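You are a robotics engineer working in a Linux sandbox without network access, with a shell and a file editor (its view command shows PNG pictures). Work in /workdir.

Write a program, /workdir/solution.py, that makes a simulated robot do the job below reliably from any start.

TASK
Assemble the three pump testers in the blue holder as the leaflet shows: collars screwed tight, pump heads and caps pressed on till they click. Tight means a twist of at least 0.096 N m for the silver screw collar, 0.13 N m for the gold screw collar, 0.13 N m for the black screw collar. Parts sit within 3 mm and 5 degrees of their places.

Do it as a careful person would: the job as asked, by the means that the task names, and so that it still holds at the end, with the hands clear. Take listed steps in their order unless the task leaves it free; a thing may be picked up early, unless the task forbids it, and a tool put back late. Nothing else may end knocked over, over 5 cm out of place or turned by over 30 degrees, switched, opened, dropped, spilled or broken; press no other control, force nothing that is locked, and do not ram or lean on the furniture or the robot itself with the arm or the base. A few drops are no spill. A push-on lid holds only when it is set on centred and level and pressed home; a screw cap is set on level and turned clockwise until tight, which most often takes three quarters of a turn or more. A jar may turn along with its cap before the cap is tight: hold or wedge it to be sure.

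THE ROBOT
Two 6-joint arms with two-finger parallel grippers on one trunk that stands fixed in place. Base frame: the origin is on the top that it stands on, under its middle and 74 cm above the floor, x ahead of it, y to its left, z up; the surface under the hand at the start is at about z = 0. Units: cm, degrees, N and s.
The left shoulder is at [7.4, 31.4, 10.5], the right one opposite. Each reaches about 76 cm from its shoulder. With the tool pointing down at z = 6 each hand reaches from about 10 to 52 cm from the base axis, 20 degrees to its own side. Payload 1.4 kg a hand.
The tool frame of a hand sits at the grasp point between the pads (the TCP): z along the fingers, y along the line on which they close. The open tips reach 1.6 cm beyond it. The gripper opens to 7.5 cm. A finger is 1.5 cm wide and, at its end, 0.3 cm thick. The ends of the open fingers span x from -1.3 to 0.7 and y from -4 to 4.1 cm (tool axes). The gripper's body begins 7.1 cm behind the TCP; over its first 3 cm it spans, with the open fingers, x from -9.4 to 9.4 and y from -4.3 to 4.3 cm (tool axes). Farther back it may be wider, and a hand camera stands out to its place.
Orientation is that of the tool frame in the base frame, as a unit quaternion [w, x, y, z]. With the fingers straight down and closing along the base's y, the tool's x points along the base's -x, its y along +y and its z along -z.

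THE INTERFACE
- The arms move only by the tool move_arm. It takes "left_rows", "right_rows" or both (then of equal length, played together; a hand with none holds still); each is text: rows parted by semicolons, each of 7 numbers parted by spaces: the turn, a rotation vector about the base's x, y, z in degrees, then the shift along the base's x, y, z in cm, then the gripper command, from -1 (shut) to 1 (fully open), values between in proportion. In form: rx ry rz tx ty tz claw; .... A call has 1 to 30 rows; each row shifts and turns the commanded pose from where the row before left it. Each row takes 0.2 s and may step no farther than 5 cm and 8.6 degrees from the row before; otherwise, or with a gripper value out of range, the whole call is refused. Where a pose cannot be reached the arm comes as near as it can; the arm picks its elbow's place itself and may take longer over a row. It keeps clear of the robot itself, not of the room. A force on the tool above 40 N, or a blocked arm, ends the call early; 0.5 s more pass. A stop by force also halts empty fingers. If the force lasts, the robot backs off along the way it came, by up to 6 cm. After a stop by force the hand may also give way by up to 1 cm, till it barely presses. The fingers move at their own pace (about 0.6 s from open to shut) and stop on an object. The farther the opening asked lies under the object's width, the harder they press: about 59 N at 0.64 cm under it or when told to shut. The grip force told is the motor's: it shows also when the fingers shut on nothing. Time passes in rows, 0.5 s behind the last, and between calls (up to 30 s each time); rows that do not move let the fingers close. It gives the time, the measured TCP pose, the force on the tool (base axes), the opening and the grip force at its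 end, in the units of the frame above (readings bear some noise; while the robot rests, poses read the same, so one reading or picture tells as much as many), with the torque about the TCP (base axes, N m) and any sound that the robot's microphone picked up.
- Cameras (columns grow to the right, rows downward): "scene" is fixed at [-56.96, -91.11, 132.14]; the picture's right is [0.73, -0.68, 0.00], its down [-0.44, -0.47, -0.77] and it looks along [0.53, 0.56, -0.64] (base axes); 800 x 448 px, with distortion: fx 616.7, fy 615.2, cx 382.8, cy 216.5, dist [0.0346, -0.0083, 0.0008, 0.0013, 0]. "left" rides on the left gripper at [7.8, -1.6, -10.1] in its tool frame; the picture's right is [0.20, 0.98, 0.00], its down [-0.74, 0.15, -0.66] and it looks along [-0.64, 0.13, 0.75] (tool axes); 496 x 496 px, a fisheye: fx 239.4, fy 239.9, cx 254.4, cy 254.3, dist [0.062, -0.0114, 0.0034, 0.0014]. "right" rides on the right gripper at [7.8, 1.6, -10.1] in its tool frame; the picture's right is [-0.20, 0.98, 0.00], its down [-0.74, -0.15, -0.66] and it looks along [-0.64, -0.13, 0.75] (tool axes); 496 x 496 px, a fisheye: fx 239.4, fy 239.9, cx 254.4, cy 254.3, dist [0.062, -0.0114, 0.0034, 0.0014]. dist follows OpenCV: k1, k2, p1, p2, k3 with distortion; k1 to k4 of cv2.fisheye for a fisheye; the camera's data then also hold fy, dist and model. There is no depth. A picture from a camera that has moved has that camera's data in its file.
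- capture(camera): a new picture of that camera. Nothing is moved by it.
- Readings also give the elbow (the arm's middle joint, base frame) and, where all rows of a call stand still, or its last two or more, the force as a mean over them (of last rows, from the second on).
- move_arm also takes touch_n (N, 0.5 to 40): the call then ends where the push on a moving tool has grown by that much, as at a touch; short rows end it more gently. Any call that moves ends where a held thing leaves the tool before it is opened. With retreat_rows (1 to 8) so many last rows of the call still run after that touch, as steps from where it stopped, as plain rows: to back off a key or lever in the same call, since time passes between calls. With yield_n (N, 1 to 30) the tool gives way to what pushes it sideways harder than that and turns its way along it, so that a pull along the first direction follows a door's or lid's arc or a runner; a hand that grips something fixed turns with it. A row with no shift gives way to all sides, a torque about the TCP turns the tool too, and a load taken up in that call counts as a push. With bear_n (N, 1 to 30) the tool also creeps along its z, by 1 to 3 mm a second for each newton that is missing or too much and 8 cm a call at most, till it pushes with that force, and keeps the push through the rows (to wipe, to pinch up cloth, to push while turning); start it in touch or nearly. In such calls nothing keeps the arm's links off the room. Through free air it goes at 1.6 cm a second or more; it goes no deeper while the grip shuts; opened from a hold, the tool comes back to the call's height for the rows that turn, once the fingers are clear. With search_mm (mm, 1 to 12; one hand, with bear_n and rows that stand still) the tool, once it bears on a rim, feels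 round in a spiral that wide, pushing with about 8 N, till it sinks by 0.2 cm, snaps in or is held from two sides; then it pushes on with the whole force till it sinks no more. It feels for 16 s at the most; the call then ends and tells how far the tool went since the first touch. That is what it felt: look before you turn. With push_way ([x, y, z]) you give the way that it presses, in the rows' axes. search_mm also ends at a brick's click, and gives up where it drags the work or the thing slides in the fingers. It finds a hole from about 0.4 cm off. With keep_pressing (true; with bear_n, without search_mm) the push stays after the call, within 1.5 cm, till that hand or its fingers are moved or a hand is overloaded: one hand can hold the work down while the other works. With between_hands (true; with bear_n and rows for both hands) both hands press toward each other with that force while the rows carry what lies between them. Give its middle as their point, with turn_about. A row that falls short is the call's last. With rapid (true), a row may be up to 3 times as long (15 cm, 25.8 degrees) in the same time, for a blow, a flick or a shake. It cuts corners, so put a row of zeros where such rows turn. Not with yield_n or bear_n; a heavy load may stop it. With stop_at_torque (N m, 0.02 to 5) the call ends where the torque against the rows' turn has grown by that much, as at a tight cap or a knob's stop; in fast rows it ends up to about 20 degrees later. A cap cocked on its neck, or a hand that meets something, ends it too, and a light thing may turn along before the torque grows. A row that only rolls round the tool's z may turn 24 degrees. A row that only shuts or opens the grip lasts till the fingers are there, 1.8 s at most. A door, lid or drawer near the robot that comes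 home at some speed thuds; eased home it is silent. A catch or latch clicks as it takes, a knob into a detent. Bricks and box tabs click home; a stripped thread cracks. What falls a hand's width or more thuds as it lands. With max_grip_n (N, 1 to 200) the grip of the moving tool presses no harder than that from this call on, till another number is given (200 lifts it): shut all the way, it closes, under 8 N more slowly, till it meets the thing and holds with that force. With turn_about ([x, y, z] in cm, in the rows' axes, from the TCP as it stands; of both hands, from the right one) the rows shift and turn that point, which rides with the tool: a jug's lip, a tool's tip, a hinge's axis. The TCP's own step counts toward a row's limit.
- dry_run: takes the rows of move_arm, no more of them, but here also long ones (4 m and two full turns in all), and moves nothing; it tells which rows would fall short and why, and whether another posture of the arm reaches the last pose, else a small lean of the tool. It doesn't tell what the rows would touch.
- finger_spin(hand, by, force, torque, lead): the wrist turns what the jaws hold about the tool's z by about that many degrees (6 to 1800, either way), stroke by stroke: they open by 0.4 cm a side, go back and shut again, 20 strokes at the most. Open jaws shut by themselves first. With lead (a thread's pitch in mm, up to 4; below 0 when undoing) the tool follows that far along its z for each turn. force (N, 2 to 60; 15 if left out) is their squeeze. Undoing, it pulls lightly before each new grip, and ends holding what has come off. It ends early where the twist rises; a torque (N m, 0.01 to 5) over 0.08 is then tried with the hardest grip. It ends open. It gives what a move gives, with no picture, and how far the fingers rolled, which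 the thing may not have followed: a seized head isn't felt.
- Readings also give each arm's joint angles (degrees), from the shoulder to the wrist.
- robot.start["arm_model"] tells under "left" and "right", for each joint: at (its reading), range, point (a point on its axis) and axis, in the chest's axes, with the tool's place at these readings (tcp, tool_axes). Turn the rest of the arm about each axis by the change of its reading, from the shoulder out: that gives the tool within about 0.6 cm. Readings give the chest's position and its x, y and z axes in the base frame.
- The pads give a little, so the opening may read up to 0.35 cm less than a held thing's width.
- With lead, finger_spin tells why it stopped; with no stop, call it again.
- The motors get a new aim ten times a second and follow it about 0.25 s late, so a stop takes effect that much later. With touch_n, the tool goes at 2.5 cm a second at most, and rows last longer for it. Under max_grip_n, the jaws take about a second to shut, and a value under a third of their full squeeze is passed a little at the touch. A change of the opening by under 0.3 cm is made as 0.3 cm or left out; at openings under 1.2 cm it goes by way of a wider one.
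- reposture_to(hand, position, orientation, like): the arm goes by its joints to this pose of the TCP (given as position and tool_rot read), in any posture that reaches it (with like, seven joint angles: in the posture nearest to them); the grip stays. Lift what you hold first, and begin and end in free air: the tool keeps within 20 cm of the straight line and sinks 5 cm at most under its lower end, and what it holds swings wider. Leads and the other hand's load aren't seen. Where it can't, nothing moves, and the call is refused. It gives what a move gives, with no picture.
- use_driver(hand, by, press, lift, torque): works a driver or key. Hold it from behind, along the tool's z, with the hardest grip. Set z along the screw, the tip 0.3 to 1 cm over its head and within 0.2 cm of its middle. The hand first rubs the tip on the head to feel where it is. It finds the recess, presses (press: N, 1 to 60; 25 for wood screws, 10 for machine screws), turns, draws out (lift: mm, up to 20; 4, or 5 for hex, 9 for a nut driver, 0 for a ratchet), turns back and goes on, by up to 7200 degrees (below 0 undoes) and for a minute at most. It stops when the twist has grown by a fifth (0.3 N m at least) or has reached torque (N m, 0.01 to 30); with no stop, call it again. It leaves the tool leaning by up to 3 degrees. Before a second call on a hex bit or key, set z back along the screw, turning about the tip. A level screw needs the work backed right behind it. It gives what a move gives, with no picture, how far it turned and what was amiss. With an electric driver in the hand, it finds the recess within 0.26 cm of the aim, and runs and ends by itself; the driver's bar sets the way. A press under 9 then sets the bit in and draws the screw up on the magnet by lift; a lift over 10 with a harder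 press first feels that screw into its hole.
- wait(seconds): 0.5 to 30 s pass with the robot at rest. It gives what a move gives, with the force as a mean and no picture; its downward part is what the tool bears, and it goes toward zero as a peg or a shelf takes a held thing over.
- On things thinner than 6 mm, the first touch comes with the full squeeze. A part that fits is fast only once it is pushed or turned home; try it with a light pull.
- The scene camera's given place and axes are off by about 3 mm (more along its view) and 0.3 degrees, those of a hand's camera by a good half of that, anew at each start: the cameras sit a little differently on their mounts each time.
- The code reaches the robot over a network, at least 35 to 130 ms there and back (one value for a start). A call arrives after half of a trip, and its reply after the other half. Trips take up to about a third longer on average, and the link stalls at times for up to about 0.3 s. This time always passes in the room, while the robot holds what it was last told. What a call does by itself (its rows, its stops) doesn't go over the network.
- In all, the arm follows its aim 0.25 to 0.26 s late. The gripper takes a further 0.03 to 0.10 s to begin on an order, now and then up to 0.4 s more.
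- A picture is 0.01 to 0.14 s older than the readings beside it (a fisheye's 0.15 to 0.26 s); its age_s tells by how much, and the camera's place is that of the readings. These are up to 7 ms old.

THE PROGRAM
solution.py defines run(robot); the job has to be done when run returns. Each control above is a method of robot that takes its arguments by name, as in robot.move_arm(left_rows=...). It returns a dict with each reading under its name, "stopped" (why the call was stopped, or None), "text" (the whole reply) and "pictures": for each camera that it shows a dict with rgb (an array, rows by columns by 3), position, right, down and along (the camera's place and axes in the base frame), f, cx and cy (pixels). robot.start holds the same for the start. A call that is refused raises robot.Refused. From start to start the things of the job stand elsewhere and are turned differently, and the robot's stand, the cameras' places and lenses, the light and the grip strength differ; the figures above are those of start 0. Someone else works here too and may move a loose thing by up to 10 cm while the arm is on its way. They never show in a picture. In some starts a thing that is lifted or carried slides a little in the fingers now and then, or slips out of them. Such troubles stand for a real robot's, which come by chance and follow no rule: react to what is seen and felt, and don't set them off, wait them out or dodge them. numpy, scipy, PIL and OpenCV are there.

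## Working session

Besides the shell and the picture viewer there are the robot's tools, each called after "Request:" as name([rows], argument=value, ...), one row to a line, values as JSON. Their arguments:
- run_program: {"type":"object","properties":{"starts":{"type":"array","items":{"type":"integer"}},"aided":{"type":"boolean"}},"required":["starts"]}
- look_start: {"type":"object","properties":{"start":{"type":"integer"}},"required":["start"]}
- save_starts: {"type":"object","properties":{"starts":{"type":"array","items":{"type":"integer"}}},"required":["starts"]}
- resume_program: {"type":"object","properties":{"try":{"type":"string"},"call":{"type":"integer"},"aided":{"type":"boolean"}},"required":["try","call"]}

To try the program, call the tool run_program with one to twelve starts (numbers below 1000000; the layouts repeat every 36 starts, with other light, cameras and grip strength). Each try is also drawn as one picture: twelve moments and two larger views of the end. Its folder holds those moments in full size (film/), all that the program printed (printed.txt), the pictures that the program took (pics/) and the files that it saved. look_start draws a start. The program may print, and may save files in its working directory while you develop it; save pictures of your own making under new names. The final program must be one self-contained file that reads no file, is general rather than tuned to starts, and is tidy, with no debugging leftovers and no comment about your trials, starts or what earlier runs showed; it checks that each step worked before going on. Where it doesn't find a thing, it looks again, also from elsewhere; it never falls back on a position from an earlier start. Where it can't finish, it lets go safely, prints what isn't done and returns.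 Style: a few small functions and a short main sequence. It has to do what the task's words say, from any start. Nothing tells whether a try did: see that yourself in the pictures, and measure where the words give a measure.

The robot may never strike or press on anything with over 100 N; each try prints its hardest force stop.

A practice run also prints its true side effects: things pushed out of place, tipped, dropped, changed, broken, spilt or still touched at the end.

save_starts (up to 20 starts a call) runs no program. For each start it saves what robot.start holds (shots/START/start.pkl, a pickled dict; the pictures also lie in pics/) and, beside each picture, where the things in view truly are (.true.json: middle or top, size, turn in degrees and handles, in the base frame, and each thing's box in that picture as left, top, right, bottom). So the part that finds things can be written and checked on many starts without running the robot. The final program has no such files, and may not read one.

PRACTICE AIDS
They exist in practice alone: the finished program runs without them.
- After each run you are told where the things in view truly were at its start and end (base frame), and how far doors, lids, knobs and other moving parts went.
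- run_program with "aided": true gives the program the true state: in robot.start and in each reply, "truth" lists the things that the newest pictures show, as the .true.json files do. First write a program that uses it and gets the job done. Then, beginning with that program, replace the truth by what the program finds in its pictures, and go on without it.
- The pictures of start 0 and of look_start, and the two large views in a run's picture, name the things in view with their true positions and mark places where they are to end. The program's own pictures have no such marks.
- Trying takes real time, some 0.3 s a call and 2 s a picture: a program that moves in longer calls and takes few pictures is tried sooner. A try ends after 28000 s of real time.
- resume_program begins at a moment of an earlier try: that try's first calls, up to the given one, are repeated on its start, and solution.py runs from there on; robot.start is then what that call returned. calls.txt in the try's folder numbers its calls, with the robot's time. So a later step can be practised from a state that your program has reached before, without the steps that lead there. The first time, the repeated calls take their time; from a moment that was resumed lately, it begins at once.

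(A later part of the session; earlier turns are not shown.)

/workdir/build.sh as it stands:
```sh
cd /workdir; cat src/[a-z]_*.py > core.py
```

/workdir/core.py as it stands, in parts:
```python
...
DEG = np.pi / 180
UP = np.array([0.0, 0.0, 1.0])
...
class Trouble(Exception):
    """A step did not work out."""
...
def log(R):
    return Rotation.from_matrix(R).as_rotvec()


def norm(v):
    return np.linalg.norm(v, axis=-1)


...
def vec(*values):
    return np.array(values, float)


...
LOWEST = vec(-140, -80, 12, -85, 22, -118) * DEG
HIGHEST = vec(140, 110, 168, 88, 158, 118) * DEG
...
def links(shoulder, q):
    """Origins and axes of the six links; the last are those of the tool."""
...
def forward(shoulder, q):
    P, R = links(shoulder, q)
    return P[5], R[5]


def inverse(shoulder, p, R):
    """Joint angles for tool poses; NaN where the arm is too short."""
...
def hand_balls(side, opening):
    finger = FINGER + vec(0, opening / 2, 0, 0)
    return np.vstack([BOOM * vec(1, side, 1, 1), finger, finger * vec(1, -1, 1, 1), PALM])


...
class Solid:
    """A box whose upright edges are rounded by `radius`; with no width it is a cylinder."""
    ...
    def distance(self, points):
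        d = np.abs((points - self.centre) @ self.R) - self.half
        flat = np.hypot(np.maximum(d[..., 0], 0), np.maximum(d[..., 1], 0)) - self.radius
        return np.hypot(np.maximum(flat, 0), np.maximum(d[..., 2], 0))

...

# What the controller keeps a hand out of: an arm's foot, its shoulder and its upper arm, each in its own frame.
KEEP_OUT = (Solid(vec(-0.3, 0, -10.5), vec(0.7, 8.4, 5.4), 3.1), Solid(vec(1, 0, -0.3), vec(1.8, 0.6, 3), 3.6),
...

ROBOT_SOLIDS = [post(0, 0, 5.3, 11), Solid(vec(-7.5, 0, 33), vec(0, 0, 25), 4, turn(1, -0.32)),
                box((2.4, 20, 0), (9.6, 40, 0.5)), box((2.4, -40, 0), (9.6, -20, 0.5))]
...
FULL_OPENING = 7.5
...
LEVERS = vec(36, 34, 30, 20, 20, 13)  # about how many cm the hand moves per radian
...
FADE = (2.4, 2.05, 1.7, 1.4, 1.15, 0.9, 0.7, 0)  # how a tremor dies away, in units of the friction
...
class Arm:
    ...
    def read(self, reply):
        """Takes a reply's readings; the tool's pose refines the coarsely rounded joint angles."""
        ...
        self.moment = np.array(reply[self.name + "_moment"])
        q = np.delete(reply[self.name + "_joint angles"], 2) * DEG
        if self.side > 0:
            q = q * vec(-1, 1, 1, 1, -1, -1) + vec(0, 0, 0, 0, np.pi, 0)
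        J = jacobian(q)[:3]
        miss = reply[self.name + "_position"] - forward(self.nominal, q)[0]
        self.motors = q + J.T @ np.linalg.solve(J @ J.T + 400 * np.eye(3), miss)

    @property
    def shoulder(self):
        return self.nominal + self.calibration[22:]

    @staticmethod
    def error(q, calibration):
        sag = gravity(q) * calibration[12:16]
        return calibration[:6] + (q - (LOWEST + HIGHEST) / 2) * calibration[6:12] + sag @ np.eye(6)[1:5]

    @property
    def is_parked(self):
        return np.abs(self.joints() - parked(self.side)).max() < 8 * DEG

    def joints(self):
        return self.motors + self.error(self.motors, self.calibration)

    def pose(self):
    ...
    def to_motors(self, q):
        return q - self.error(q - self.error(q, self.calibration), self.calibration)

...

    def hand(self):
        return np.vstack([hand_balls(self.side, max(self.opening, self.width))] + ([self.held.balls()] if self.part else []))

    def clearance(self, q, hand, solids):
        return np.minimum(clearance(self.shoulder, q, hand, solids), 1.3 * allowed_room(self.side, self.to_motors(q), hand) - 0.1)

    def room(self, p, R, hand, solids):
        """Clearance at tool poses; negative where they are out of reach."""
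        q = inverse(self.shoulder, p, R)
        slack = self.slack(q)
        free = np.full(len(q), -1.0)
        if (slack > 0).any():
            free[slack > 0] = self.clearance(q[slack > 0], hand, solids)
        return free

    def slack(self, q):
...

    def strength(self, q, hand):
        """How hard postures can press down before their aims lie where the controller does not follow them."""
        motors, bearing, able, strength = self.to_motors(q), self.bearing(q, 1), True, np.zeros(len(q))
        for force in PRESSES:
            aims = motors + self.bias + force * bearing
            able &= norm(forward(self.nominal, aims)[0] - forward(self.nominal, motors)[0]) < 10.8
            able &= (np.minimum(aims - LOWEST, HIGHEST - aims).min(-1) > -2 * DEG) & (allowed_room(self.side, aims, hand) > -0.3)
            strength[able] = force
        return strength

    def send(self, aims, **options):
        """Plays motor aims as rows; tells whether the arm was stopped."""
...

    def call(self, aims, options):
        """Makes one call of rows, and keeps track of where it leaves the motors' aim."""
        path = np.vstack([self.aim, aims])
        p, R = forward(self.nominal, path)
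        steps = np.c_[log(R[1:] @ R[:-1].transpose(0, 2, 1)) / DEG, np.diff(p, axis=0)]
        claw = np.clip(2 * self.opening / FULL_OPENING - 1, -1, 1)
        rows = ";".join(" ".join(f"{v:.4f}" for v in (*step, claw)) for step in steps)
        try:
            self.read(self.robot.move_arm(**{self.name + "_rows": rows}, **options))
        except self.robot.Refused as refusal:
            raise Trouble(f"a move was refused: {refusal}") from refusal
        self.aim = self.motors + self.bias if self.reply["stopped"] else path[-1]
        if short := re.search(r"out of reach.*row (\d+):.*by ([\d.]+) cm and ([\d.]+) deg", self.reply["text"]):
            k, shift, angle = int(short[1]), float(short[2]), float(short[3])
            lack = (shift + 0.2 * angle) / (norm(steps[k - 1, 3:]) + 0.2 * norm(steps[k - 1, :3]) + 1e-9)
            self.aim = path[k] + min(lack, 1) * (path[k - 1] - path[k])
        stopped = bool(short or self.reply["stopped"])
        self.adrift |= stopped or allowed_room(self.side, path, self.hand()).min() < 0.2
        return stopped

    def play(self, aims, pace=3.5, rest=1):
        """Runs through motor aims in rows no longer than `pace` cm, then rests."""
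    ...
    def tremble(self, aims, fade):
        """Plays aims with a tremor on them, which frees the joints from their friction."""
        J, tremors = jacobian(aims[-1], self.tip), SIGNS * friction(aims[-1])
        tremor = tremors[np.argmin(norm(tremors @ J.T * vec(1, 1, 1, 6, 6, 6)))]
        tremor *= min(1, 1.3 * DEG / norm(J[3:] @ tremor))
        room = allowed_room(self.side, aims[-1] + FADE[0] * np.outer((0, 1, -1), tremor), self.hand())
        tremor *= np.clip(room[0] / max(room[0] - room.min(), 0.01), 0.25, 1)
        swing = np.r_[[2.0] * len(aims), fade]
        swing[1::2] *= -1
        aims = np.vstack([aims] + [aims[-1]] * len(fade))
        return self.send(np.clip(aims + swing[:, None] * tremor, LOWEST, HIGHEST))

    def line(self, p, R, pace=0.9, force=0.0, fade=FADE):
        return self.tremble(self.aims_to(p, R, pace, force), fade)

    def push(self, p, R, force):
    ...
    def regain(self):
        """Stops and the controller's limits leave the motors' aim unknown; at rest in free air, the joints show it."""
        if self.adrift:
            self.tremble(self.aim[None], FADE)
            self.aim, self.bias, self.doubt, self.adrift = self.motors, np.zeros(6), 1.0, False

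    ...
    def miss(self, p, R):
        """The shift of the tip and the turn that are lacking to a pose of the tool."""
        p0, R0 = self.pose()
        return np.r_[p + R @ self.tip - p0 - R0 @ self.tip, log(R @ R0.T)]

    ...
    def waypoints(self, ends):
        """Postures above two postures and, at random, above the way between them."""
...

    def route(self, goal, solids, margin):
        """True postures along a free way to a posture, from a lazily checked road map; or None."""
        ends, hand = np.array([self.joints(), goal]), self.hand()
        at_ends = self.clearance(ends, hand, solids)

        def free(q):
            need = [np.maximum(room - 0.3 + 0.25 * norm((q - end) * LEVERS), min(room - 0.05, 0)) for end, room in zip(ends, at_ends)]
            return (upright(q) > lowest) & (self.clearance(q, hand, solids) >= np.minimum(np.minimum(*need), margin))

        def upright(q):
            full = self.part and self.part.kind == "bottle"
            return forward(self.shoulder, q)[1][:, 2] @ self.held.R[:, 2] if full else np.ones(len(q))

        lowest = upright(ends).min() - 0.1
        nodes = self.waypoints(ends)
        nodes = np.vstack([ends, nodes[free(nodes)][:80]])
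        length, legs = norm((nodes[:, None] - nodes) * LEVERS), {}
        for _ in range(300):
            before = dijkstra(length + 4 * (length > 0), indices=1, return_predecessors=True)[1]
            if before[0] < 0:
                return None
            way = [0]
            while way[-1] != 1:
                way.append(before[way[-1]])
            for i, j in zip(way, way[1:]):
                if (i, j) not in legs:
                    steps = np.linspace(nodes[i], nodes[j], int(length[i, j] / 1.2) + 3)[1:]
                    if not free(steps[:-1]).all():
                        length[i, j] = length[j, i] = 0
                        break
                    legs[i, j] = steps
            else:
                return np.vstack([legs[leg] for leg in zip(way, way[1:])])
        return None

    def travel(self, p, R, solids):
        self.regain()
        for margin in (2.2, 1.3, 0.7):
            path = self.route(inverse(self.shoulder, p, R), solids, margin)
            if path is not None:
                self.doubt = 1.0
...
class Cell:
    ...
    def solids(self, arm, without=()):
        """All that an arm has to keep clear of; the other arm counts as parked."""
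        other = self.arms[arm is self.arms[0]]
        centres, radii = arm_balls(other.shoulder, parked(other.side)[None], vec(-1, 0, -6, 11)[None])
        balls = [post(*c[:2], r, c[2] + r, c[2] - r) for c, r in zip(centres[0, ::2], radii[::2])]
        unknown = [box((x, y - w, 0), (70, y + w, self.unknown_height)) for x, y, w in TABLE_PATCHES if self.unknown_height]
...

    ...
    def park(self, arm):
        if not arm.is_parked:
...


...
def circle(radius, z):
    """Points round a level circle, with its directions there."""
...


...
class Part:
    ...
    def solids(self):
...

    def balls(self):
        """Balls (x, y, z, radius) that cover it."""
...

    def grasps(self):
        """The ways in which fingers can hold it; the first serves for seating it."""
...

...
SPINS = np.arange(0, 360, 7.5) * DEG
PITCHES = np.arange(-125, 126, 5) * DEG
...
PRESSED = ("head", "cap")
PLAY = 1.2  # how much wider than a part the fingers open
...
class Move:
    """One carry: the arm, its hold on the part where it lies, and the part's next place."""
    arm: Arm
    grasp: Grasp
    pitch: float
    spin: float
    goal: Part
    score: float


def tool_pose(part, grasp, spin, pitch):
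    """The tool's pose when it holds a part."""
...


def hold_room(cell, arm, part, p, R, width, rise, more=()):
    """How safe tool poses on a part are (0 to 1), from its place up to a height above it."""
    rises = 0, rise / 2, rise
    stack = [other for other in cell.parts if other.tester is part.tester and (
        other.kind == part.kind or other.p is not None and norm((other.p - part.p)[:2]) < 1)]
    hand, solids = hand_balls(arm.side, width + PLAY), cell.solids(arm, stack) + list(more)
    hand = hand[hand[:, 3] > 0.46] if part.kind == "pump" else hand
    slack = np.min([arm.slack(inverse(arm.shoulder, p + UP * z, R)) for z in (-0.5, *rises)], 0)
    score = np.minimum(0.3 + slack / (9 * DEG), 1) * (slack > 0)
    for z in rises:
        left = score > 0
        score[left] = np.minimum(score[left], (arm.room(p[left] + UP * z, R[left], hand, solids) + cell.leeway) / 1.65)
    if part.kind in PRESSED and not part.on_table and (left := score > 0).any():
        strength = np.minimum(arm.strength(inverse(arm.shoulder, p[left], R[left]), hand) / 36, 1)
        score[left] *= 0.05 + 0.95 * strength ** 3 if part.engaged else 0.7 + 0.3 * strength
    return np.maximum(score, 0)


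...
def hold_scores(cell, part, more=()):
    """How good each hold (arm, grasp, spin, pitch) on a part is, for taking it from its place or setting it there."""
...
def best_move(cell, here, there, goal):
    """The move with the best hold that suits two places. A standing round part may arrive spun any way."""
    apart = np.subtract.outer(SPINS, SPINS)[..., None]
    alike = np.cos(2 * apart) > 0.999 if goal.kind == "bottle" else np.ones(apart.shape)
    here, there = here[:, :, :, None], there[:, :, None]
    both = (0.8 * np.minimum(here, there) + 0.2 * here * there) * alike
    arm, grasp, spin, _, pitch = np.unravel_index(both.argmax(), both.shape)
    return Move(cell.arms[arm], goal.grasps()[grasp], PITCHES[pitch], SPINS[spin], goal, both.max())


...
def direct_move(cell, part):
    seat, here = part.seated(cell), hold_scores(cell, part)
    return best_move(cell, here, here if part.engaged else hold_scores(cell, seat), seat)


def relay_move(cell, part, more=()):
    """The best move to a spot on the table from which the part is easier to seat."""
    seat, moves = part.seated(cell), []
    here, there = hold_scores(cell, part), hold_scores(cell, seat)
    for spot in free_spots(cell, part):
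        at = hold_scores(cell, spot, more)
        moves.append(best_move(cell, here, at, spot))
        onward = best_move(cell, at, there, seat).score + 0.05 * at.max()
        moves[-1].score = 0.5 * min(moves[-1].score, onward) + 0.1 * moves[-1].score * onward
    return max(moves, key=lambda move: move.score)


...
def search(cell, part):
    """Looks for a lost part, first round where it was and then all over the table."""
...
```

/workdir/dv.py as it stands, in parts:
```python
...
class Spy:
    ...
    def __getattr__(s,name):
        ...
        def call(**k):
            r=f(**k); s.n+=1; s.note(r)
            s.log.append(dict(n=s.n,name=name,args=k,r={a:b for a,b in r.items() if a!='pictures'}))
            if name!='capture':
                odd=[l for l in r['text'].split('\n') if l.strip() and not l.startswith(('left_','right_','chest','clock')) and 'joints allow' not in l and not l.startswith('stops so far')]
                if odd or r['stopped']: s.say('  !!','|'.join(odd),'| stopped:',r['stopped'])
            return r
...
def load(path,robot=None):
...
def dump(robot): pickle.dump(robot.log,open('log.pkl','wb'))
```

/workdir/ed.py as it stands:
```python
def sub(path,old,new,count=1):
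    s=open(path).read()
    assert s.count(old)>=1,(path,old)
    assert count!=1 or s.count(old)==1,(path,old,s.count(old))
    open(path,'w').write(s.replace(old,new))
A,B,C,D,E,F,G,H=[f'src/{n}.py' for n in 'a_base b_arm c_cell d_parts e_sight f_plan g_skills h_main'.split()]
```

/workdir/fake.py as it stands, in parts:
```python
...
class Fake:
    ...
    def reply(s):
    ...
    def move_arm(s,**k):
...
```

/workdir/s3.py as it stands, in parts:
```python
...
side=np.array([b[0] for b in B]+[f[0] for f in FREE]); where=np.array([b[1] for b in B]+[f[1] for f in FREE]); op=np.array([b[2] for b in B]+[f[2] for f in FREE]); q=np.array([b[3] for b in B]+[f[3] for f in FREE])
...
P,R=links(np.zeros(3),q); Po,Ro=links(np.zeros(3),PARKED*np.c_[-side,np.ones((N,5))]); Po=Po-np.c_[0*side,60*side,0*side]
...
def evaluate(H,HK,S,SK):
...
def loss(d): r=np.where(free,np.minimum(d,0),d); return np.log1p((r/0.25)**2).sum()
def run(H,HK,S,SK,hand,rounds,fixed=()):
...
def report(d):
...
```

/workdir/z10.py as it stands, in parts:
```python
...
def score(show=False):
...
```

```bash
cd /workdir; cat > s4.py <<'EOF'
from s3 import *
import s3
# drop the trunk and far-from-anything cases; fit body with plain Solids (rs = 0 not forced)
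def go(seed):
    rng=np.random.default_rng(seed)
    H=np.array([(-0.5,0,1.4,0.9,1),(0.6,0,1.4,0.9,1),(-1.5,0,0.2,0.9,1),(0.4,0.4,0,0.9,1),(-2.8,0.6,-1.3,1,1),(-4.1,0.7,-3,1.1,1),(0.1,0.8,-2.2,1.1,1),(-6.2,0.9,-5.2,1.4,1),(0,1.2,-4.5,1.3,1),
      (-8.2,3.2,-6.8,1.7,0),(-4,2.7,-7.3,2.1,0),(-0.5,2.8,-6.5,1.9,0),(0.1,2.3,-3,1.1,0),(-8,2,-9.5,1.7,0),(-4.4,0,-14,3.2,0),(-0.5,2.8,-9,1.9,0),
      (5.4,-1,-12.4,1.3,0),(8.8,-2.2,-9.9,1.25,0),(10.6,-2.2,-13.3,1.3,0),(8.8,0,-9.9,1.25,0),(10.6,0,-13.3,1.3,0)],float); HK=np.r_[[0]*9,[1]*7,[2]*5]
    S=np.array([(0.3,0,-9,1,8,1.5,2.5,0.5),(0,0,-8,0.5,5,3,2.5,0.5),(0,0,-7,0.1,0.1,2,3,0.5),
       (2,0,0.3,1,0.4,1,1.5,1),(0.9,0,-0.3,0,0,0.5,0.1,5),(0,0,-3,0.1,0.1,1,2.5,1),
       (0.2,0,13,.4,1.1,13,.1,2.4),(0,0,26.4,.1,2,.1,.1,3.5),(0,0,0,.1,2.5,.1,.1,3),
       (12,0,6,12,1,.1,.1,3),
       (0,0,5,.1,.1,5,3,0.5),(-3,0,20,.1,.1,10,2,1)],float); SK=np.array([0,0,0,1,1,1,2,2,2,3,4,4])
    H[:,:3]+=rng.normal(0,0.2*(seed>0),H[:,:3].shape); S[:,:3]+=rng.normal(0,0.3*(seed>0),S[:,:3].shape)
    for k in range(4):
        H,S,d,A=run(H,HK,S,SK,1,25,fixed=(4,) if k<2 else ())
    return H,HK,S,SK,d,A
best=None
for seed in range(4):
    r=go(seed); report(r[4])
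    if best is None or loss(r[4])<loss(best[4]): best=r
H,HK,S,SK,d,A=best
print(np.c_[SK,S,np.bincount(A[~free,3],minlength=len(S))]); print(np.c_[HK,H,np.bincount(A[~free,0],minlength=len(H))])
pickle.dump(best,open('s4.pkl','wb'))
for w in (1,2):
    bad=np.flatnonzero(~free&(where==w)&(d>1.2)); print(w,len(bad))
    for i in bad[:10]: print(side[i],q[i]/DEG,'tcp',P[5][i]+vec(6,30*side[i],10.5),'wrist',P[4][i]+vec(6,30*side[i],10.5),P[3][i]+vec(6,30*side[i],10.5),round(d[i],1))
EOF
time python3 s4.py
```

```text
   0 [-0.81 -0.48 -0.18 -0.02  0.13  0.47  0.88] free [-1.17 -0.78 -0.28]
   1 [-0.98 -0.46 -0.09  0.1   0.49  3.04  5.05] free [-0.75 -0.45  0.08]
   2 [-1.59 -0.83 -0.2   0.18  1.07  3.65  4.7 ] free [-0.32 -0.04  1.64]
  loss 2446.6597823945035
   0 [-0.84 -0.51 -0.18 -0.01  0.15  0.5   0.93] free [-1.32 -0.92 -0.29]
   1 [-1.02 -0.59 -0.12  0.12  0.48  2.98  5.16] free [-0.87 -0.53  0.03]
   2 [-1.33 -0.96 -0.25  0.22  1.18  3.65  4.89] free [-0.31  0.02  1.83]
  loss 2604.7035357441337
   0 [-0.86 -0.5  -0.19 -0.01  0.15  0.47  0.93] free [-1.25 -0.87 -0.26]
   1 [-1.15 -0.57 -0.11  0.1   0.45  2.88  4.93] free [-0.86 -0.5   0.02]
   2 [-1.72 -0.78 -0.19  0.12  1.1   3.51  4.78] free [-0.24 -0.02  1.66]
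  loss 2539.078532505814
   0 [-0.77 -0.45 -0.17 -0.01  0.14  0.46  0.72] free [-1.31 -0.79 -0.27]
   1 [-0.9  -0.48 -0.06  0.12  0.43  2.9   4.97] free [-0.82 -0.5   0.13]
   2 [-1.67 -1.23 -0.29  0.13  1.06  3.17  4.85] free [-0.26 -0.02  1.6 ]
  loss 2352.596113175732
[[   0.      0.04    0.     -8.3     0.39    8.02    2.44    3.21   -0.35  170.  ]
 [   0.     -0.11   -0.03   -8.16    0.56    7.27    3.48    3.69   -0.44  710.  ]
 [   0.     -0.15    0.1    -7.18    0.1     0.1     2.      3.      0.5     0.  ]
 [   1.      2.56   -0.04    0.04    1.08    0.09    0.82    1.5     1.    270.  ]
 [   1.      0.94   -0.02   -0.44    0.      0.      0.      0.      5.25 1228.  ]
 [   1.     -0.12   -0.54   -2.5     0.11    0.12    1.      2.52    1.02    0.  ]
 [   2.      0.25    0.02   13.34    0.44    1.3    13.      0.      1.96  360.  ]
 [   2.      0.17   -0.29   26.18    0.04    2.1     0.08    0.12    3.5     2.  ]
 [   2.     -0.75    0.     -0.31    0.02    2.14    0.04    0.04    2.9     2.  ]
 [   3.     11.82   -0.1     6.07   12.      1.      0.1     0.1     3.      0.  ]
 [   4.     -0.19   -0.33    4.43    0.      0.28    4.94    2.69    0.22   84.  ]
 [   4.     -2.99    0.5    20.27    0.      0.57    9.96    1.4     0.37   65.  ]]
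[[  0.    -0.38  -1.65   0.56   1.67   0.99 198.  ]
 [  0.     0.47  -0.26   1.19   0.94   0.95 221.  ]
 [  0.    -2.59   0.7   -0.01   0.35   0.97 103.  ]
 [  0.     1.15   0.26  -0.89  -0.22   0.99  10.  ]
 [  0.    -3.71   0.61  -1.31   0.44   0.98  53.  ]
 [  0.    -4.66   0.01  -2.74   1.02   0.98  47.  ]
 [  0.     0.54  -0.02  -2.33   0.47   1.     2.  ]
 [  0.    -5.97   0.51  -5.17   1.02   1.     2.  ]
 [  0.     0.42   0.6   -4.3    0.55   1.    12.  ]
 [  1.    -7.76   2.6   -6.4    2.47   0.   331.  ]
 [  1.    -4.22   2.28  -6.48   2.69  -0.   183.  ]
 [  1.     0.08   3.32  -5.75   1.49  -0.   520.  ]
 [  1.    -0.18   1.98  -3.11   1.88  -0.   418.  ]
 [  1.    -7.86   2.52  -9.6    1.71   0.    29.  ]
 [  1.    -4.55  -0.28 -14.07   3.28  -0.    10.  ]
 [  1.    -0.75   3.17  -7.9    1.71   0.   149.  ]
 [  2.     5.49  -0.77 -12.4    0.76   0.     3.  ]
 [  2.     8.87  -2.2   -9.41   1.36  -0.   299.  ]
 [  2.    11.11  -2.23 -13.89   1.43   0.   239.  ]
 [  2.     8.    -0.38 -10.59   0.56   0.    41.  ]
 [  2.    10.73  -1.32 -14.13   0.94  -0.    21.  ]]
1 62
-1 [ 84.72  36.    62.78  73.26 101.45 -13.99] tcp [14.16 11.09 10.2 ] wrist [10.02 13.49 26.72] [ 9.93 12.46 34.05] 4.6
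-1 [ 86.83  33.36  74.01  61.91 103.   -98.74] tcp [16.54 16.04  8.86] wrist [ 8.38 13.   23.69] [ 8.31 11.63 30.96] 5.0
1 [-86.55  43.96  67.48  60.25  57.84  98.36] tcp [ 21.44 -17.88   7.27] wrist [  8.79 -16.31  18.81] [  8.73 -15.24  26.14] 1.4
-1 [ 90.27  21.14 101.75  22.02 127.23  50.16] tcp [13.15 16.12  6.68] wrist [ 5.81  9.61 20.8 ] [ 5.83  5.35 26.86] 2.7
-1 [ 85.24  34.91  66.65  59.55 115.31  25.57] tcp [15.19 15.47  9.84] wrist [ 9.71 14.55 26.11] [ 9.51 12.17 33.12] 3.2
-1 [ 89.19  30.22  82.95  50.93 119.53  53.9 ] tcp [11.73 14.07  5.77] wrist [ 6.6  12.2  22.07] [ 6.57 10.17 29.19] 3.4
-1 [ 89.26  27.06  81.47  51.22 134.61  70.49] tcp [15.31 15.32 10.62] wrist [ 6.54 11.71 24.97] [ 6.51  9.14 31.91] 5.0
1 [-87.27  28.17  76.56  57.23  62.76 -49.79] tcp [ 12.73 -14.06   9.91] wrist [  8.   -11.93  26.31] [ 7.89 -9.64 33.34] 3.8
1 [-86.25  51.83  50.8   79.66  78.41 113.28] tcp [ 16.48 -18.22   4.39] wrist [  9.12 -17.58  19.92] [  9.14 -17.87  27.31] 1.3
1 [-87.68  42.67  65.7   56.05  71.87 109.38] tcp [ 17.23 -21.92   7.17] wrist [  7.9  -16.99  20.76] [  7.82 -15.    27.89] 1.9
2 28
1 [-80.68  14.36 120.86  31.7   95.21  68.33] tcp [14.03 -3.13 -1.15] wrist [11.14 -1.32 15.7 ] [10.87  0.33 22.91] 1.7
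1 [-119.73   -4.26  120.42   68.04  101.49   16.35] tcp [-5.1  14.79  7.84] wrist [-5.97  9.04 24.03] [-6.24  8.57 31.41] 3.2
-1 [106.79 -14.61 128.88  63.86 147.99  94.58] tcp [11.16 -6.36 11.54] wrist [  0.11 -10.49  24.05] [  0.18 -10.72  31.45] 2.4
-1 [ 99.21  -9.33 133.49  51.43 142.79  71.63] tcp [13.12 -6.98  6.94] wrist [ 2.49 -8.35 20.38] [ 2.58 -8.91 27.76] 3.8
1 [-106.97  -12.47  129.06   66.51   90.31  -25.11] tcp [-0.43 15.64  6.91] wrist [ 0.02 10.4  23.28] [-0.1  10.02 30.67] 2.0
1 [-117.06   -7.92  132.39   56.85   87.5   -55.75] tcp [-5.2  14.47  3.62] wrist [-3.91 10.6  20.33] [-3.99 10.45 27.73] 1.2
1 [-98.57  -1.32 122.75  75.44  79.91  51.31] tcp [ 9.83 13.17  7.87] wrist [ 2.53  6.98 22.16] [ 2.21  4.86 29.24] 1.8
1 [-69.74  22.66 114.6   63.89 111.83 -71.53] tcp [4.96 3.79 1.59] wrist [16.57  1.35 14.04] [17.5  -1.15 20.94] 1.3
-1 [89.04 29.64 86.44 65.38 86.64 -3.01] tcp [5.83 4.7  4.17] wrist [ 6.66  9.5  20.66] [ 6.66  9.69 28.06] 1.3
1 [-75.79  17.28 108.5   51.36 106.19 -76.47] tcp [ 5.7  -4.43  4.06] wrist [14.25 -2.57 18.86] [14.16 -2.21 26.25] 1.7
real	1m4.301s
user	1m52.089s
sys	0m1.043s
```

```bash
cd /workdir; cat > s5.py <<'EOF'
from s3 import *
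import s3
H,HK,S,SK,d,A=pickle.load(open('s4.pkl','rb'))
keep=[0,1,2,4,5,9,10,11,12,14,15,17,18,19]; H,HK=H[keep],HK[keep]; H[HK==0,4]=1; H[HK>0,4]=0
ks=[1,3,4,6,7,9,10,11]; S,SK=S[ks],SK[ks]; S[:,1]=0
for k in range(5):
    H,S,d,A=run(H,HK,S,SK,1,25,fixed=(4,)); S[:,1]=0
d,A=evaluate(H,HK,S,SK); report(d)
print(np.c_[SK,S,np.bincount(A[~free,3],minlength=len(S))]); print(np.c_[HK,H,np.bincount(A[~free,0],minlength=len(H))])
EOF
time python3 s5.py
```

```text
   0 [-0.77 -0.45 -0.17 -0.01  0.14  0.45  0.73] free [-1.3  -0.74 -0.28]
   1 [-0.89 -0.51 -0.06  0.13  0.44  2.98  5.  ] free [-0.81 -0.48  0.13]
   2 [-1.42 -0.91 -0.23  0.12  1.02  3.54  4.81] free [-0.34  0.1   1.76]
  loss 2364.6685877719638
[[   0.     -0.11    0.     -8.16    0.44    7.35    3.49    3.82   -0.44  886.  ]
 [   1.      2.6     0.     -0.07    1.13    0.01    0.76    1.52    1.03  477.  ]
 [   1.      0.89    0.     -0.49    0.      0.      0.2     0.      5.25 1021.  ]
 [   2.      0.33    0.     13.34    0.48    1.38   13.      0.      1.89  359.  ]
 [   2.      0.18    0.     26.18    0.03    2.12    0.08    0.12    3.51    3.  ]
 [   3.     11.82    0.      6.07   12.      1.      0.1     0.1     3.      0.  ]
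 [   4.     -0.15    0.      4.52    0.02    0.17    5.04    2.6     0.21   83.  ]
 [   4.     -2.93    0.     20.27    0.      0.55    9.96    1.34    0.3    62.  ]]
[[  0.    -0.41  -1.71   0.46   1.72   1.   235.  ]
 [  0.     0.56  -0.47   1.22   0.87   1.   201.  ]
 [  0.    -2.52   0.67   0.06   0.24   1.    80.  ]
 [  0.    -3.6    0.62  -1.14   0.36   1.    61.  ]
 [  0.    -4.76   0.04  -2.81   0.96   1.    49.  ]
 [  1.    -7.74   2.55  -6.56   2.53   0.   357.  ]
 [  1.    -4.22   2.12  -6.36   2.75   0.   183.  ]
 [  1.     0.07   3.34  -5.67   1.43   0.   538.  ]
 [  1.    -0.24   1.85  -3.04   1.92   0.   407.  ]
 [  1.    -4.59  -0.29 -14.09   3.32   0.    16.  ]
 [  1.    -0.7    3.14  -7.86   1.71   0.   162.  ]
 [  2.     8.82  -2.18  -9.57   1.4    0.   304.  ]
 [  2.    11.05  -2.23 -13.87   1.41   0.   257.  ]
 [  2.     7.97  -0.37 -10.71   0.55   0.    41.  ]]
real	0m15.149s
user	0m28.880s
sys	0m0.604s
```

```bash
cd /workdir; cp -r src src_old9; grep -n "\.room(\|\.clearance(\|allowed_room\|\.hand()" src/*.py tr.py | cut -c1-210; sed -n 232,333p src/c_cell.py; cat fake.py | head -30
```

```text
src/a_base.py:231:def allowed_room(side, motors, hand):
src/b_arm.py:107:        return np.minimum(clearance(self.shoulder, q, hand, solids), 1.3 * allowed_room(self.side, self.to_motors(q), hand) - 0.1)
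src/b_arm.py:115:            free[slack > 0] = self.clearance(q[slack > 0], hand, solids)
src/b_arm.py:130:            able &= (np.minimum(aims - LOWEST, HIGHEST - aims).min(-1) > -2 * DEG) & (allowed_room(self.side, aims, hand) > -0.3)
src/b_arm.py:161:        self.adrift |= stopped or allowed_room(self.side, path, self.hand()).min() < 0.2
src/b_arm.py:200:        room = allowed_room(self.side, aims[-1] + FADE[0] * np.outer((0, 1, -1), tremor), self.hand())
src/b_arm.py:272:        ends, hand = np.array([self.joints(), goal]), self.hand()
src/b_arm.py:273:        at_ends = self.clearance(ends, hand, solids)
src/b_arm.py:277:            return (upright(q) > lowest) & (self.clearance(q, hand, solids) >= np.minimum(np.minimum(*need), margin))
src/c_cell.py:271:    kept = kept[arm.room(p[kept], R[kept], arm.hand(), cell.solids(arm)) > margin]
src/f_plan.py:40:        score[left] = np.minimum(score[left], (arm.room(p[left] + UP * z, R[left], hand, solids) + cell.leeway) / 1.65)
src/g_skills.py:243:    (p, R), most = arm.pose(), arm.strength(arm.joints()[None], arm.hand())[0]
tr.py:94:wrap(core,'press',before=lambda c,arm,part:P('  PRESS strength',arm.strength(arm.joints()[None],arm.hand())))
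            Rc[own], t[own] = arm.camera(motors[own], calibration)
        return Rc, t

    def misses(x):
        Rc, t = cameras(x)
        u, v = (np.einsum("nij,nj->ni", Rc[k], ray) for k, ray in ((i, matches[:, 2:5]), (j, matches[:, 5:])))
        return np.concatenate([skew(u, v, t[i] - t[j]) / (0.3 * DEG)] + [
            edge_misses(view, Rc[k], t[k], view.edges[::3], cell.frame(x[:3])) / 1.2
            for k, view in enumerate(cell.views) if len(view.edges)])

    x = np.r_[cell.holder, cell.arms[0].calibration, cell.arms[1].calibration]
    sigma = np.r_[2, 2, 0.3 * DEG, CALIBRATION_SIGMA, CALIBRATION_SIGMA]
    for robust in (30, 4, 1):
        x = solve(misses, x, sigma, np.r_[x[:2], 0, CALIBRATION_MEAN, CALIBRATION_MEAN], robust, 2)[0]
    cell.holder = x[:3]
    for arm, calibration in zip(cell.arms, x[3:].reshape(2, -1)):
        arm.calibration = calibration
    for view, Rc, t in zip(cell.views, *cameras(x)):
        view.R, view.t = Rc, t


def sight_holder(cell, view):
    """Finds the holder's edges in a picture taken from a pose that may be well off."""
    sigma = np.repeat([3 * DEG, 1.2], 3)
    fits = [fit_holder(cell, view, sigma, x, (8, 5, 3, 2.5, 2.5))[1] for x in (np.zeros(6), fit_blue_patch(cell, view, sigma))]
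    edges = max(fits, key=len)
    view.edges = edges if len(edges) >= 120 else []
    return len(view.edges) > 0


def viewpoints(cell, arm, margin, useful):
    """Free tool poses at random for which `useful` holds, with the poses of the camera there."""
    r, bearing, z, yaw, tilt = RANDOM.uniform((14, -1.75, 13, -1.7, -0.1), (60, 1.75, 36, 1.7, 1.2), (40000, 5)).T
    p = np.c_[r * np.cos(bearing), r * np.sin(bearing), z] + arm.shoulder * vec(1, 1, 0)
    R = attitude(bearing + yaw, tilt)
    t, M = arm.camera_mount()
    poses = p, R, R @ M, p + R @ t
    kept = np.flatnonzero(arm.slack(inverse(arm.shoulder, p, R)) > 3 * DEG)
    kept = kept[useful(poses[2][kept], poses[3][kept])][:1200]
    kept = kept[arm.room(p[kept], R[kept], arm.hand(), cell.solids(arm)) > margin]
    return [values[kept] for values in poses]


def calibrate_arm(cell, arm, wanted=6):
    """Looks at the holder from postures as unlike each other as can be."""
    centre, axes = cell.frame()
    corners = HOLDER_CORNERS[1::2] @ axes.T + centre

    def shows_holder(Rc, t):
        rays = unit((corners - t[:, None]) @ Rc)
        return ((rays[..., 2] > 0.58) & (rays[..., 1] < -0.13)).all(1) & (t[:, 2] > 0.5 * norm(t - centre))

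    p, R, _, t = viewpoints(cell, arm, 3.4, shows_holder)
    distance = norm(t - centre)
    q = inverse(arm.shoulder, p, R) * vec(1, 1, 1, 1, 1, 0.6)
    novelty, seen = np.full(len(q), 1.5), 0
    for _ in range(2 * wanted if len(q) else 0):
        i = np.argmax(novelty - 0.03 * distance)
        novelty = np.minimum(novelty, norm(q - q[i]))
        cell.go(arm, p[i], R[i])
        cell.views.append(arm.look())
        if sight_holder(cell, cell.views[-1]):
            seen += 1
            calibrate(cell)
        if seen == wanted:
            break
    if seen < 3:
        raise Trouble(f"the {arm.name} camera cannot make out the holder")


def table_points(cell, arm):
    """Points all over the arm's half of the table."""
    points = grid(np.arange(2, 52, 3.0), cell.holder[1] + np.arange(-57, 56, 3.0), [1.0])
    return points[points[:, 1] * arm.side > -4]


def sight(arm, Rc, t, points):
    """How well points show (0 to 1) from poses of an arm's camera, if only its hand is in the way."""
    X = (points - t[:, None]) @ Rc
    rays = unit(X)
    clear = (rays[..., 1] < -0.12) & (rays[..., 2] > 0.52) & (np.abs(rays[..., :2]).max(-1) < 0.8)
    return clear * np.clip((t[:, None, 2] / norm(X) - 0.35) * 3, 0, 1) * np.clip((62 - norm(X)) / 25, 0, 1)


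def survey(cell, arm, points, views):
    """Adds to the views till they show the points well from two sides, as far as the arm can."""
    fixed = cell.furniture() + cell.part_solids()
    points = points[~behind(fixed, None, points)]
    p, R, Rc, t = viewpoints(cell, arm, 2.6, lambda Rc, t: sight(arm, Rc, t, points[::9]).sum(1) > 0.5)
    quality = sight(arm, Rc, t, points)
    for _ in range(8 if len(p) else 0):
        need = np.full(len(points), 2.2)
        for view in views:
            need -= sight(view.arm, view.R[None], view.t[None], points)[0] * ~behind(fixed, view.t, points)
        apart = np.min([norm(t - view.t) for view in views], 0, initial=10) / 10
        gain = np.minimum(quality, np.maximum(need, 0)) @ np.maximum(need, 0) * apart
        i = np.argmax(gain)
        if gain[i] < 0.015 * len(points):
            break
        quality[i] = 0
        cell.go(arm, p[i], R[i])
        views.append(arm.look())
"""kinematic stand-in robot for offline checks of the planning code"""
import numpy as np, copy
from core import *
from truth import start
class Fake:
    class Refused(Exception): pass
    def __init__(s,i):
        s.start=start(i); s.q={}; s.clock=0; s.w={'left':7.5,'right':7.5}; s.rows=0
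        for n in SIDE: s.q[n]=Arm(s,n).motors
        s.path={n:[] for n in SIDE}
    def reply(s):
        r=dict(stopped=None,text='',clock=round(s.clock,1))
        for n,side in SIDE.items():
            q=s.q[n].copy(); p,R=forward(vec(6,30*side,10.5),q)
            if side>0: q=(q-vec(0,0,0,0,np.pi,0))*vec(-1,1,1,1,-1,-1)
            r.update({n+'_position':p,n+'_width':s.w[n],n+'_contact_force':[0,0,0],n+'_moment':[0,0,0],n+'_joint angles':np.insert(q/DEG,2,0)})
        return r
    def move_arm(s,**k):
        for n,side in SIDE.items():
            if n+'_rows' in k:
                p,R=forward(vec(6,30*side,10.5),s.q[n])
                for row in k[n+'_rows'].split(';'):
                    v=np.array(row.split(),float); assert norm(v[:3])<=8.6 and norm(v[3:6])<=5,v
                    p=p+v[3:6]; R=exp(v[:3]*DEG)@R; s.clock+=0.2; s.w[n]=(v[6]+1)*3.75
                    s.q[n]=inverse(vec(6,30*side,10.5),p,R); s.path[n].append(s.q[n])
        s.clock+=0.6
        return s.reply()
    def wait(s,seconds): s.clock+=seconds; return s.reply()
    def capture(s,camera): return dict(pictures=s.start['pictures'])
```

```bash
cd /workdir; cat > pa4.py <<'EOF'
from ed import *
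s=open(A).read()
i=s.index('# What the controller keeps a hand out of'); j=s.index('ROBOT_SOLIDS =')
s=s[:i]+'''# The controller keeps a hand clear of both arms. Roughly, it sees the hand as these balls, and
# the arms as rows of (link, solid, skin); the last row counts for the other arm only.
GUARDED_FINGER = np.array([(-0.4, -1.7, 0.45, 1.7), (0.55, -0.45, 1.2, 0.85), (-2.5, 0.65, 0.05, 0.25),
                           (-3.6, 0.6, -1.15, 0.35), (-4.75, 0.05, -2.8, 0.95)])
GUARDED_PALM = np.array([(-7.75, 2.55, -6.55, 2.55), (-4.2, 2.1, -6.35, 2.75), (0.05, 3.35, -5.65, 1.45),
                         (-0.25, 1.85, -3.05, 1.9), (-0.7, 3.15, -7.85, 1.7), (-4.6, 0.3, -14.1, 3.3)])
GUARDED_BOOM = np.array([(8.8, -2.2, -9.55, 1.4), (11.05, -2.25, -13.85, 1.4), (8, -0.35, -10.7, 0.55)])
KEEP_OUT = ((0, Solid(vec(-0.1, 0, -8.15), vec(0.45, 7.35, 3.1), 3.4), 0), (1, Solid(vec(0.9, 0, -0.5), vec(0, 0, 0.2)), 5.25),
            (1, Solid(vec(2.6, 0, -0.1), vec(1.15, 0, 0.75), 1.5), 1.05), (2, Solid(vec(0.35, 0, 13.3), vec(0.5, 1.4, 13)), 1.9),
            (2, Solid(vec(0.2, 0, 26.2), vec(0, 2.1, 0)), 3.6), (3, Solid(vec(11.8, 0, 6), vec(12, 1, 0)), 3.1))
PARKED = vec(55, -42, 120, 55, 90, 0) * DEG


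def parked(side):
    return PARKED * vec(side, 1, 1, 1, 1, 1)


def allowed_room(side, motors, opening):
    """About how far a hand stays from where the controller stops it, at its own arm or at the other, parked one."""
    half = np.vstack([GUARDED_FINGER + vec(0, opening / 2, 0, 0), GUARDED_PALM])
    hand = np.vstack([half, half * vec(1, -1, 1, 1), GUARDED_BOOM * vec(1, side, 1, 1)])
    p, R = forward(np.zeros(3), motors)
    centres, room = p[:, None] + hand[:, :3] @ R.transpose(0, 2, 1), []
    for points, posture, rows in (centres, motors, KEEP_OUT[:-1]), (centres + vec(0, 60 * side, 0), parked(-side)[None], KEEP_OUT):
        P, R = links(np.zeros(3), posture)
        local = [points] + [(points - P[k][:, None]) @ R[k] for k in range(3)]
        room += [(solid.distance(local[link]) - hand[:, 3]).min(1) - skin for link, solid, skin in rows]
    return np.min(room, 0)


'''+s[j:]
open(A,'w').write(s)

sub(B,'''    def hand(self):
        return np.vstack([hand_balls(self.side, max(self.opening, self.width))] + ([self.held.balls()] if self.part else []))

    def clearance(self, q, hand, solids):
        return np.minimum(clearance(self.shoulder, q, hand, solids), 1.3 * allowed_room(self.side, self.to_motors(q), hand) - 0.1)

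    def room(self, p, R, hand, solids):
        """Clearance at tool poses; negative where they are out of reach."""
        q = inverse(self.shoulder, p, R)
        slack = self.slack(q)
        free = np.full(len(q), -1.0)
        if (slack > 0).any():
            free[slack > 0] = self.clearance(q[slack > 0], hand, solids)
        return free
''','''    @property
    def span(self):
        return max(self.opening, self.width)

    def clearance(self, q, solids):
        """How far postures keep the arm, with what it holds, from the solids and from the controller's limits."""
        hand = np.vstack([hand_balls(self.side, self.span)] + ([self.held.balls()] if self.part else []))
        return np.minimum(clearance(self.shoulder, q, hand, solids), 1.3 * allowed_room(self.side, self.to_motors(q), self.span))
''')
sub(B,'def strength(self, q, hand):','def strength(self, q, opening):')
sub(B,'(allowed_room(self.side, aims, hand) > -0.3)','(allowed_room(self.side, aims, opening) > 0)')
sub(B,'''    def call(self, aims, options):
        """Makes one call of rows, and keeps track of where it leaves the motors' aim."""
        path = np.vstack([self.aim, aims])
        p, R = forward(self.nominal, path)
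        steps = np.c_[log(R[1:] @ R[:-1].transpose(0, 2, 1)) / DEG, np.diff(p, axis=0)]
        claw = np.clip(2 * self.opening / FULL_OPENING - 1, -1, 1)
        rows = ";".join(" ".join(f"{v:.4f}" for v in (*step, claw)) for step in steps)
        try:
            self.read(self.robot.move_arm(**{self.name + "_rows": rows}, **options))
''','''    def rows(self, aims, opening):
        """The steps from the present aim through more aims, and the argument that tells them to the robot."""
        p, R = forward(self.nominal, np.vstack([self.aim, aims]))
        steps = np.c_[log(R[1:] @ R[:-1].transpose(0, 2, 1)) / DEG, np.diff(p, axis=0)]
        claw = np.clip(2 * opening / FULL_OPENING - 1, -1, 1)
        return steps, {self.name + "_rows": ";".join(" ".join(f"{v:.4f}" for v in (*step, claw)) for step in steps)}

    def barred(self, aims, opening):
        """The numbers of the aims at which a dry run has the arm meet the robot itself."""
        tight = np.argsort(allowed_room(self.side, aims, opening))[:16]
        tried = np.unique(np.r_[tight, np.linspace(0, len(aims) - 1, 14).astype(int)]) if len(aims) > 30 else np.arange(len(aims))
        try:
            text = self.robot.dry_run(**self.rows(aims[tried], opening)[1])["text"]
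        except self.robot.Refused:
            return []
        short = re.search(r"short: row ([\\d, ]+)[^(]*\\([^)]*would meet", text)
        return [tried[int(k) - 1] for k in re.findall(r"\\d+", short[1])] if short else []

    def call(self, aims, options):
        """Makes one call of rows, and keeps track of where it leaves the motors' aim."""
        path, (steps, rows) = np.vstack([self.aim, aims]), self.rows(aims, self.opening)
        try:
            self.read(self.robot.move_arm(**rows, **options))
''')
sub(B,'allowed_room(self.side, path, self.hand()).min() < 0.2','allowed_room(self.side, path, self.span).min() < 0.4')
sub(B,'''        room = allowed_room(self.side, aims[-1] + FADE[0] * np.outer((0, 1, -1), tremor), self.hand())
        tremor *= np.clip(room[0] / max(room[0] - room.min(), 0.01), 0.25, 1)
        swing = np.r_[[2.0] * len(aims), fade]
        swing[1::2] *= -1
        aims = np.vstack([aims] + [aims[-1]] * len(fade))
        return self.send(np.clip(aims + swing[:, None] * tremor, LOWEST, HIGHEST))
''','''        swing = np.r_[[2.0] * len(aims), fade]
        swing[1::2] *= -1
        for share in (1, 0.5, 0.2):
            path = np.clip(np.vstack([aims] + [aims[-1]] * len(fade)) + share * swing[:, None] * tremor, LOWEST, HIGHEST)
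            if allowed_room(self.side, path, self.span).min() > 1.2 or not self.barred(path, self.opening):
                break
        return self.send(path)
''')
s=open(B).read()
i=s.index('    def route(self')
s=s[:i]+'''    def route(self, goal, solids, margin):
        """Motor aims along a free way to a posture, from a lazily checked road map; or None."""
        ends = np.array([self.joints(), goal])
        at_ends = self.clearance(ends, solids)

        def free(q):
            need = [np.maximum(room - 0.3 + 0.25 * norm((q - end) * LEVERS), min(room - 0.05, 0)) for end, room in zip(ends, at_ends)]
            return (upright(q) > lowest) & (self.clearance(q, solids) >= np.minimum(np.minimum(*need), margin))

        def upright(q):
            full = self.part and self.part.kind == "bottle"
            return forward(self.shoulder, q)[1][:, 2] @ self.held.R[:, 2] if full else np.ones(len(q))

        def leg(i, j):
            if (i, j) not in legs:
                steps = np.linspace(nodes[i], nodes[j], int(length[i, j] / 1.2) + 3)[1:]
                legs[i, j] = np.clip(self.to_motors(steps) + self.bias, LOWEST, HIGHEST) if free(steps[:-1]).all() else None
            return legs[i, j]

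        lowest = upright(ends).min() - 0.1
        nodes = self.waypoints(ends)
        nodes = np.vstack([ends, nodes[free(nodes)][:80]])
        length, legs, dry_runs = norm((nodes[:, None] - nodes) * LEVERS), {}, 0
        for _ in range(300):
            before = dijkstra(length + 4 * (length > 0), indices=1, return_predecessors=True)[1]
            if before[0] < 0 or dry_runs > 12:
                break
            way = [(0, before[0])]
            while (i := way[-1][1]) != 1:
                way.append((i, before[i]))
            if not (blocked := next((pair for pair in way if leg(*pair) is None), None)):
                aims, dry_runs = np.vstack([legs[pair] for pair in way]), dry_runs + 1
                if not (barred := self.barred(aims, self.opening)):
                    return aims
                blocked = [pair for pair in way for _ in legs[pair]][barred[0]]
            length[blocked] = length[blocked[::-1]] = 0
        return None

    def travel(self, p, R, solids):
        self.regain()
        for margin in (2.2, 1.3, 0.7):
            aims = self.route(inverse(self.shoulder, p, R), solids, margin)
            if aims is not None:
                self.doubt = 1.0
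                if self.play(aims, 3.5 if margin > 2 else 2) and (self.reply["stopped"] or norm(self.miss(p, R)[:3]) > 1.5):
                    raise Trouble(f"the {self.name} arm was stopped on its way")
                return
        raise Trouble(f"no free way for the {self.name} arm")
'''
open(B,'w').write(s)
sub(C,'kept = kept[arm.room(p[kept], R[kept], arm.hand(), cell.solids(arm)) > margin]','kept = kept[arm.clearance(inverse(arm.shoulder, p[kept], R[kept]), cell.solids(arm)) > margin] if len(kept) else kept')

sub(F,'''    for z in rises:
        left = score > 0
        score[left] = np.minimum(score[left], (arm.room(p[left] + UP * z, R[left], hand, solids) + cell.leeway) / 1.65)
    if part.kind in PRESSED and not part.on_table and (left := score > 0).any():
        strength = np.minimum(arm.strength(inverse(arm.shoulder, p[left], R[left]), hand) / 36, 1)
''','''    for z in rises:
        if (left := score > 0).any():
            q = inverse(arm.shoulder, p[left] + UP * z, R[left])
            allowed = 0.25 + 0.75 * allowed_room(arm.side, arm.to_motors(q), width + PLAY)
            score[left] = np.minimum(score[left], (np.minimum(clearance(arm.shoulder, q, hand, solids), allowed) + cell.leeway) / 1.65)
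    if part.kind in PRESSED and not part.on_table and (left := score > 0).any():
        strength = np.minimum(arm.strength(inverse(arm.shoulder, p[left], R[left]), width) / 36, 1)
''')
sub(F,'''    arm: Arm
    grasp: Grasp
    pitch: float
    spin: float
    goal: Part
    score: float
''','''    arm: Arm
    grasp: Grasp
    pitch: float
    spin: float
    goal: Part
    score: float
    index: tuple  # of the hold among the scores
''')
sub(F,'''    return Move(cell.arms[arm], goal.grasps()[grasp], PITCHES[pitch], SPINS[spin], goal, both.max())
''','''    return Move(cell.arms[arm], goal.grasps()[grasp], PITCHES[pitch], SPINS[spin], goal, both.max(), (arm, grasp, spin, pitch))


def leave(cell, part, move):
    """How good a hold can be at best, for the room that the controller leaves it. Near the robot's body a dry run tells."""
    arm, opening = move.arm, move.grasp.width + PLAY
    p, R = tool_pose(part, move.grasp, move.spin, move.pitch)
    shifts = np.vstack([vec(1, 0.5, 0)[:, None] * part.rise * UP] + [circle(r, 0)[::2, 0][:4] for r in (0.24, 0.6)])
    q = arm.to_motors(inverse(arm.shoulder, p + shifts, R))
    q = np.clip(np.where(np.isnan(q), q[2], q), LOWEST, HIGHEST)
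    if allowed_room(arm.side, q, opening).min() > 1.5 and abs(q[2, 0]) < 75 * DEG:
        return 1.0
    cell.park(cell.arms[arm is cell.arms[0]])
    outside = np.clip(q[0] * vec(0.8, 1, 1, 1, 1, 1) - vec(0, 0.15, 0.3, 0, 0, 0), LOWEST, HIGHEST)
    barred = arm.barred(np.vstack([np.linspace(arm.aim, outside, 7)[1:], (outside + q[0]) / 2, q]), opening)
    return min([0 if k < 10 else 0.04 if k < 14 else 0.15 for k in barred if k > 6], default=1.0)


def feasible_move(cell, part, here, there, goal):
    """The best move whose hold the controller allows; those that it does not are marked down in the scores."""
    while (move := best_move(cell, here, there, goal)).score > 0:
        if here[move.index] <= (most := leave(cell, part, move)):
            break
        here[move.index] = most
    return move
''')
sub(F,'return best_move(cell, here, here if part.engaged else hold_scores(cell, seat), seat)','return feasible_move(cell, part, here, here if part.engaged else hold_scores(cell, seat), seat)')
sub(F,'moves.append(best_move(cell, here, at, spot))','moves.append(feasible_move(cell, part, here, at, spot))')
sub(G,'arm.strength(arm.joints()[None], arm.hand())[0]','arm.strength(arm.joints()[None], arm.width)[0]')
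sub('tr.py','arm.strength(arm.joints()[None],arm.hand())','arm.strength(arm.joints()[None],arm.width)')
sub('dv.py',"""            if name!='capture':""","""            if name=='dry_run': s.dry=getattr(s,'dry',0)+1; 'every row' in r['text'] or s.say('  dry',r['text'][:110])
            elif name!='capture':""")
EOF
python3 pa4.py; sh build.sh; python3 -c "
from core import *
print(circle(0.24,0)[::2,0][:4], circle(0.6,0)[::2,0][:4])"
```

```text
[[ 0.24        0.          0.        ]
 [ 0.04167556  0.23635386  0.        ]
 [-0.22552623  0.08208483  0.        ]
 [-0.12       -0.2078461   0.        ]] [[ 6.00000000e-01  0.00000000e+00  0.00000000e+00]
 [ 3.00000000e-01  5.19615242e-01  0.00000000e+00]
 [-3.00000000e-01  5.19615242e-01  0.00000000e+00]
 [-6.00000000e-01  7.34788079e-17  0.00000000e+00]]
```

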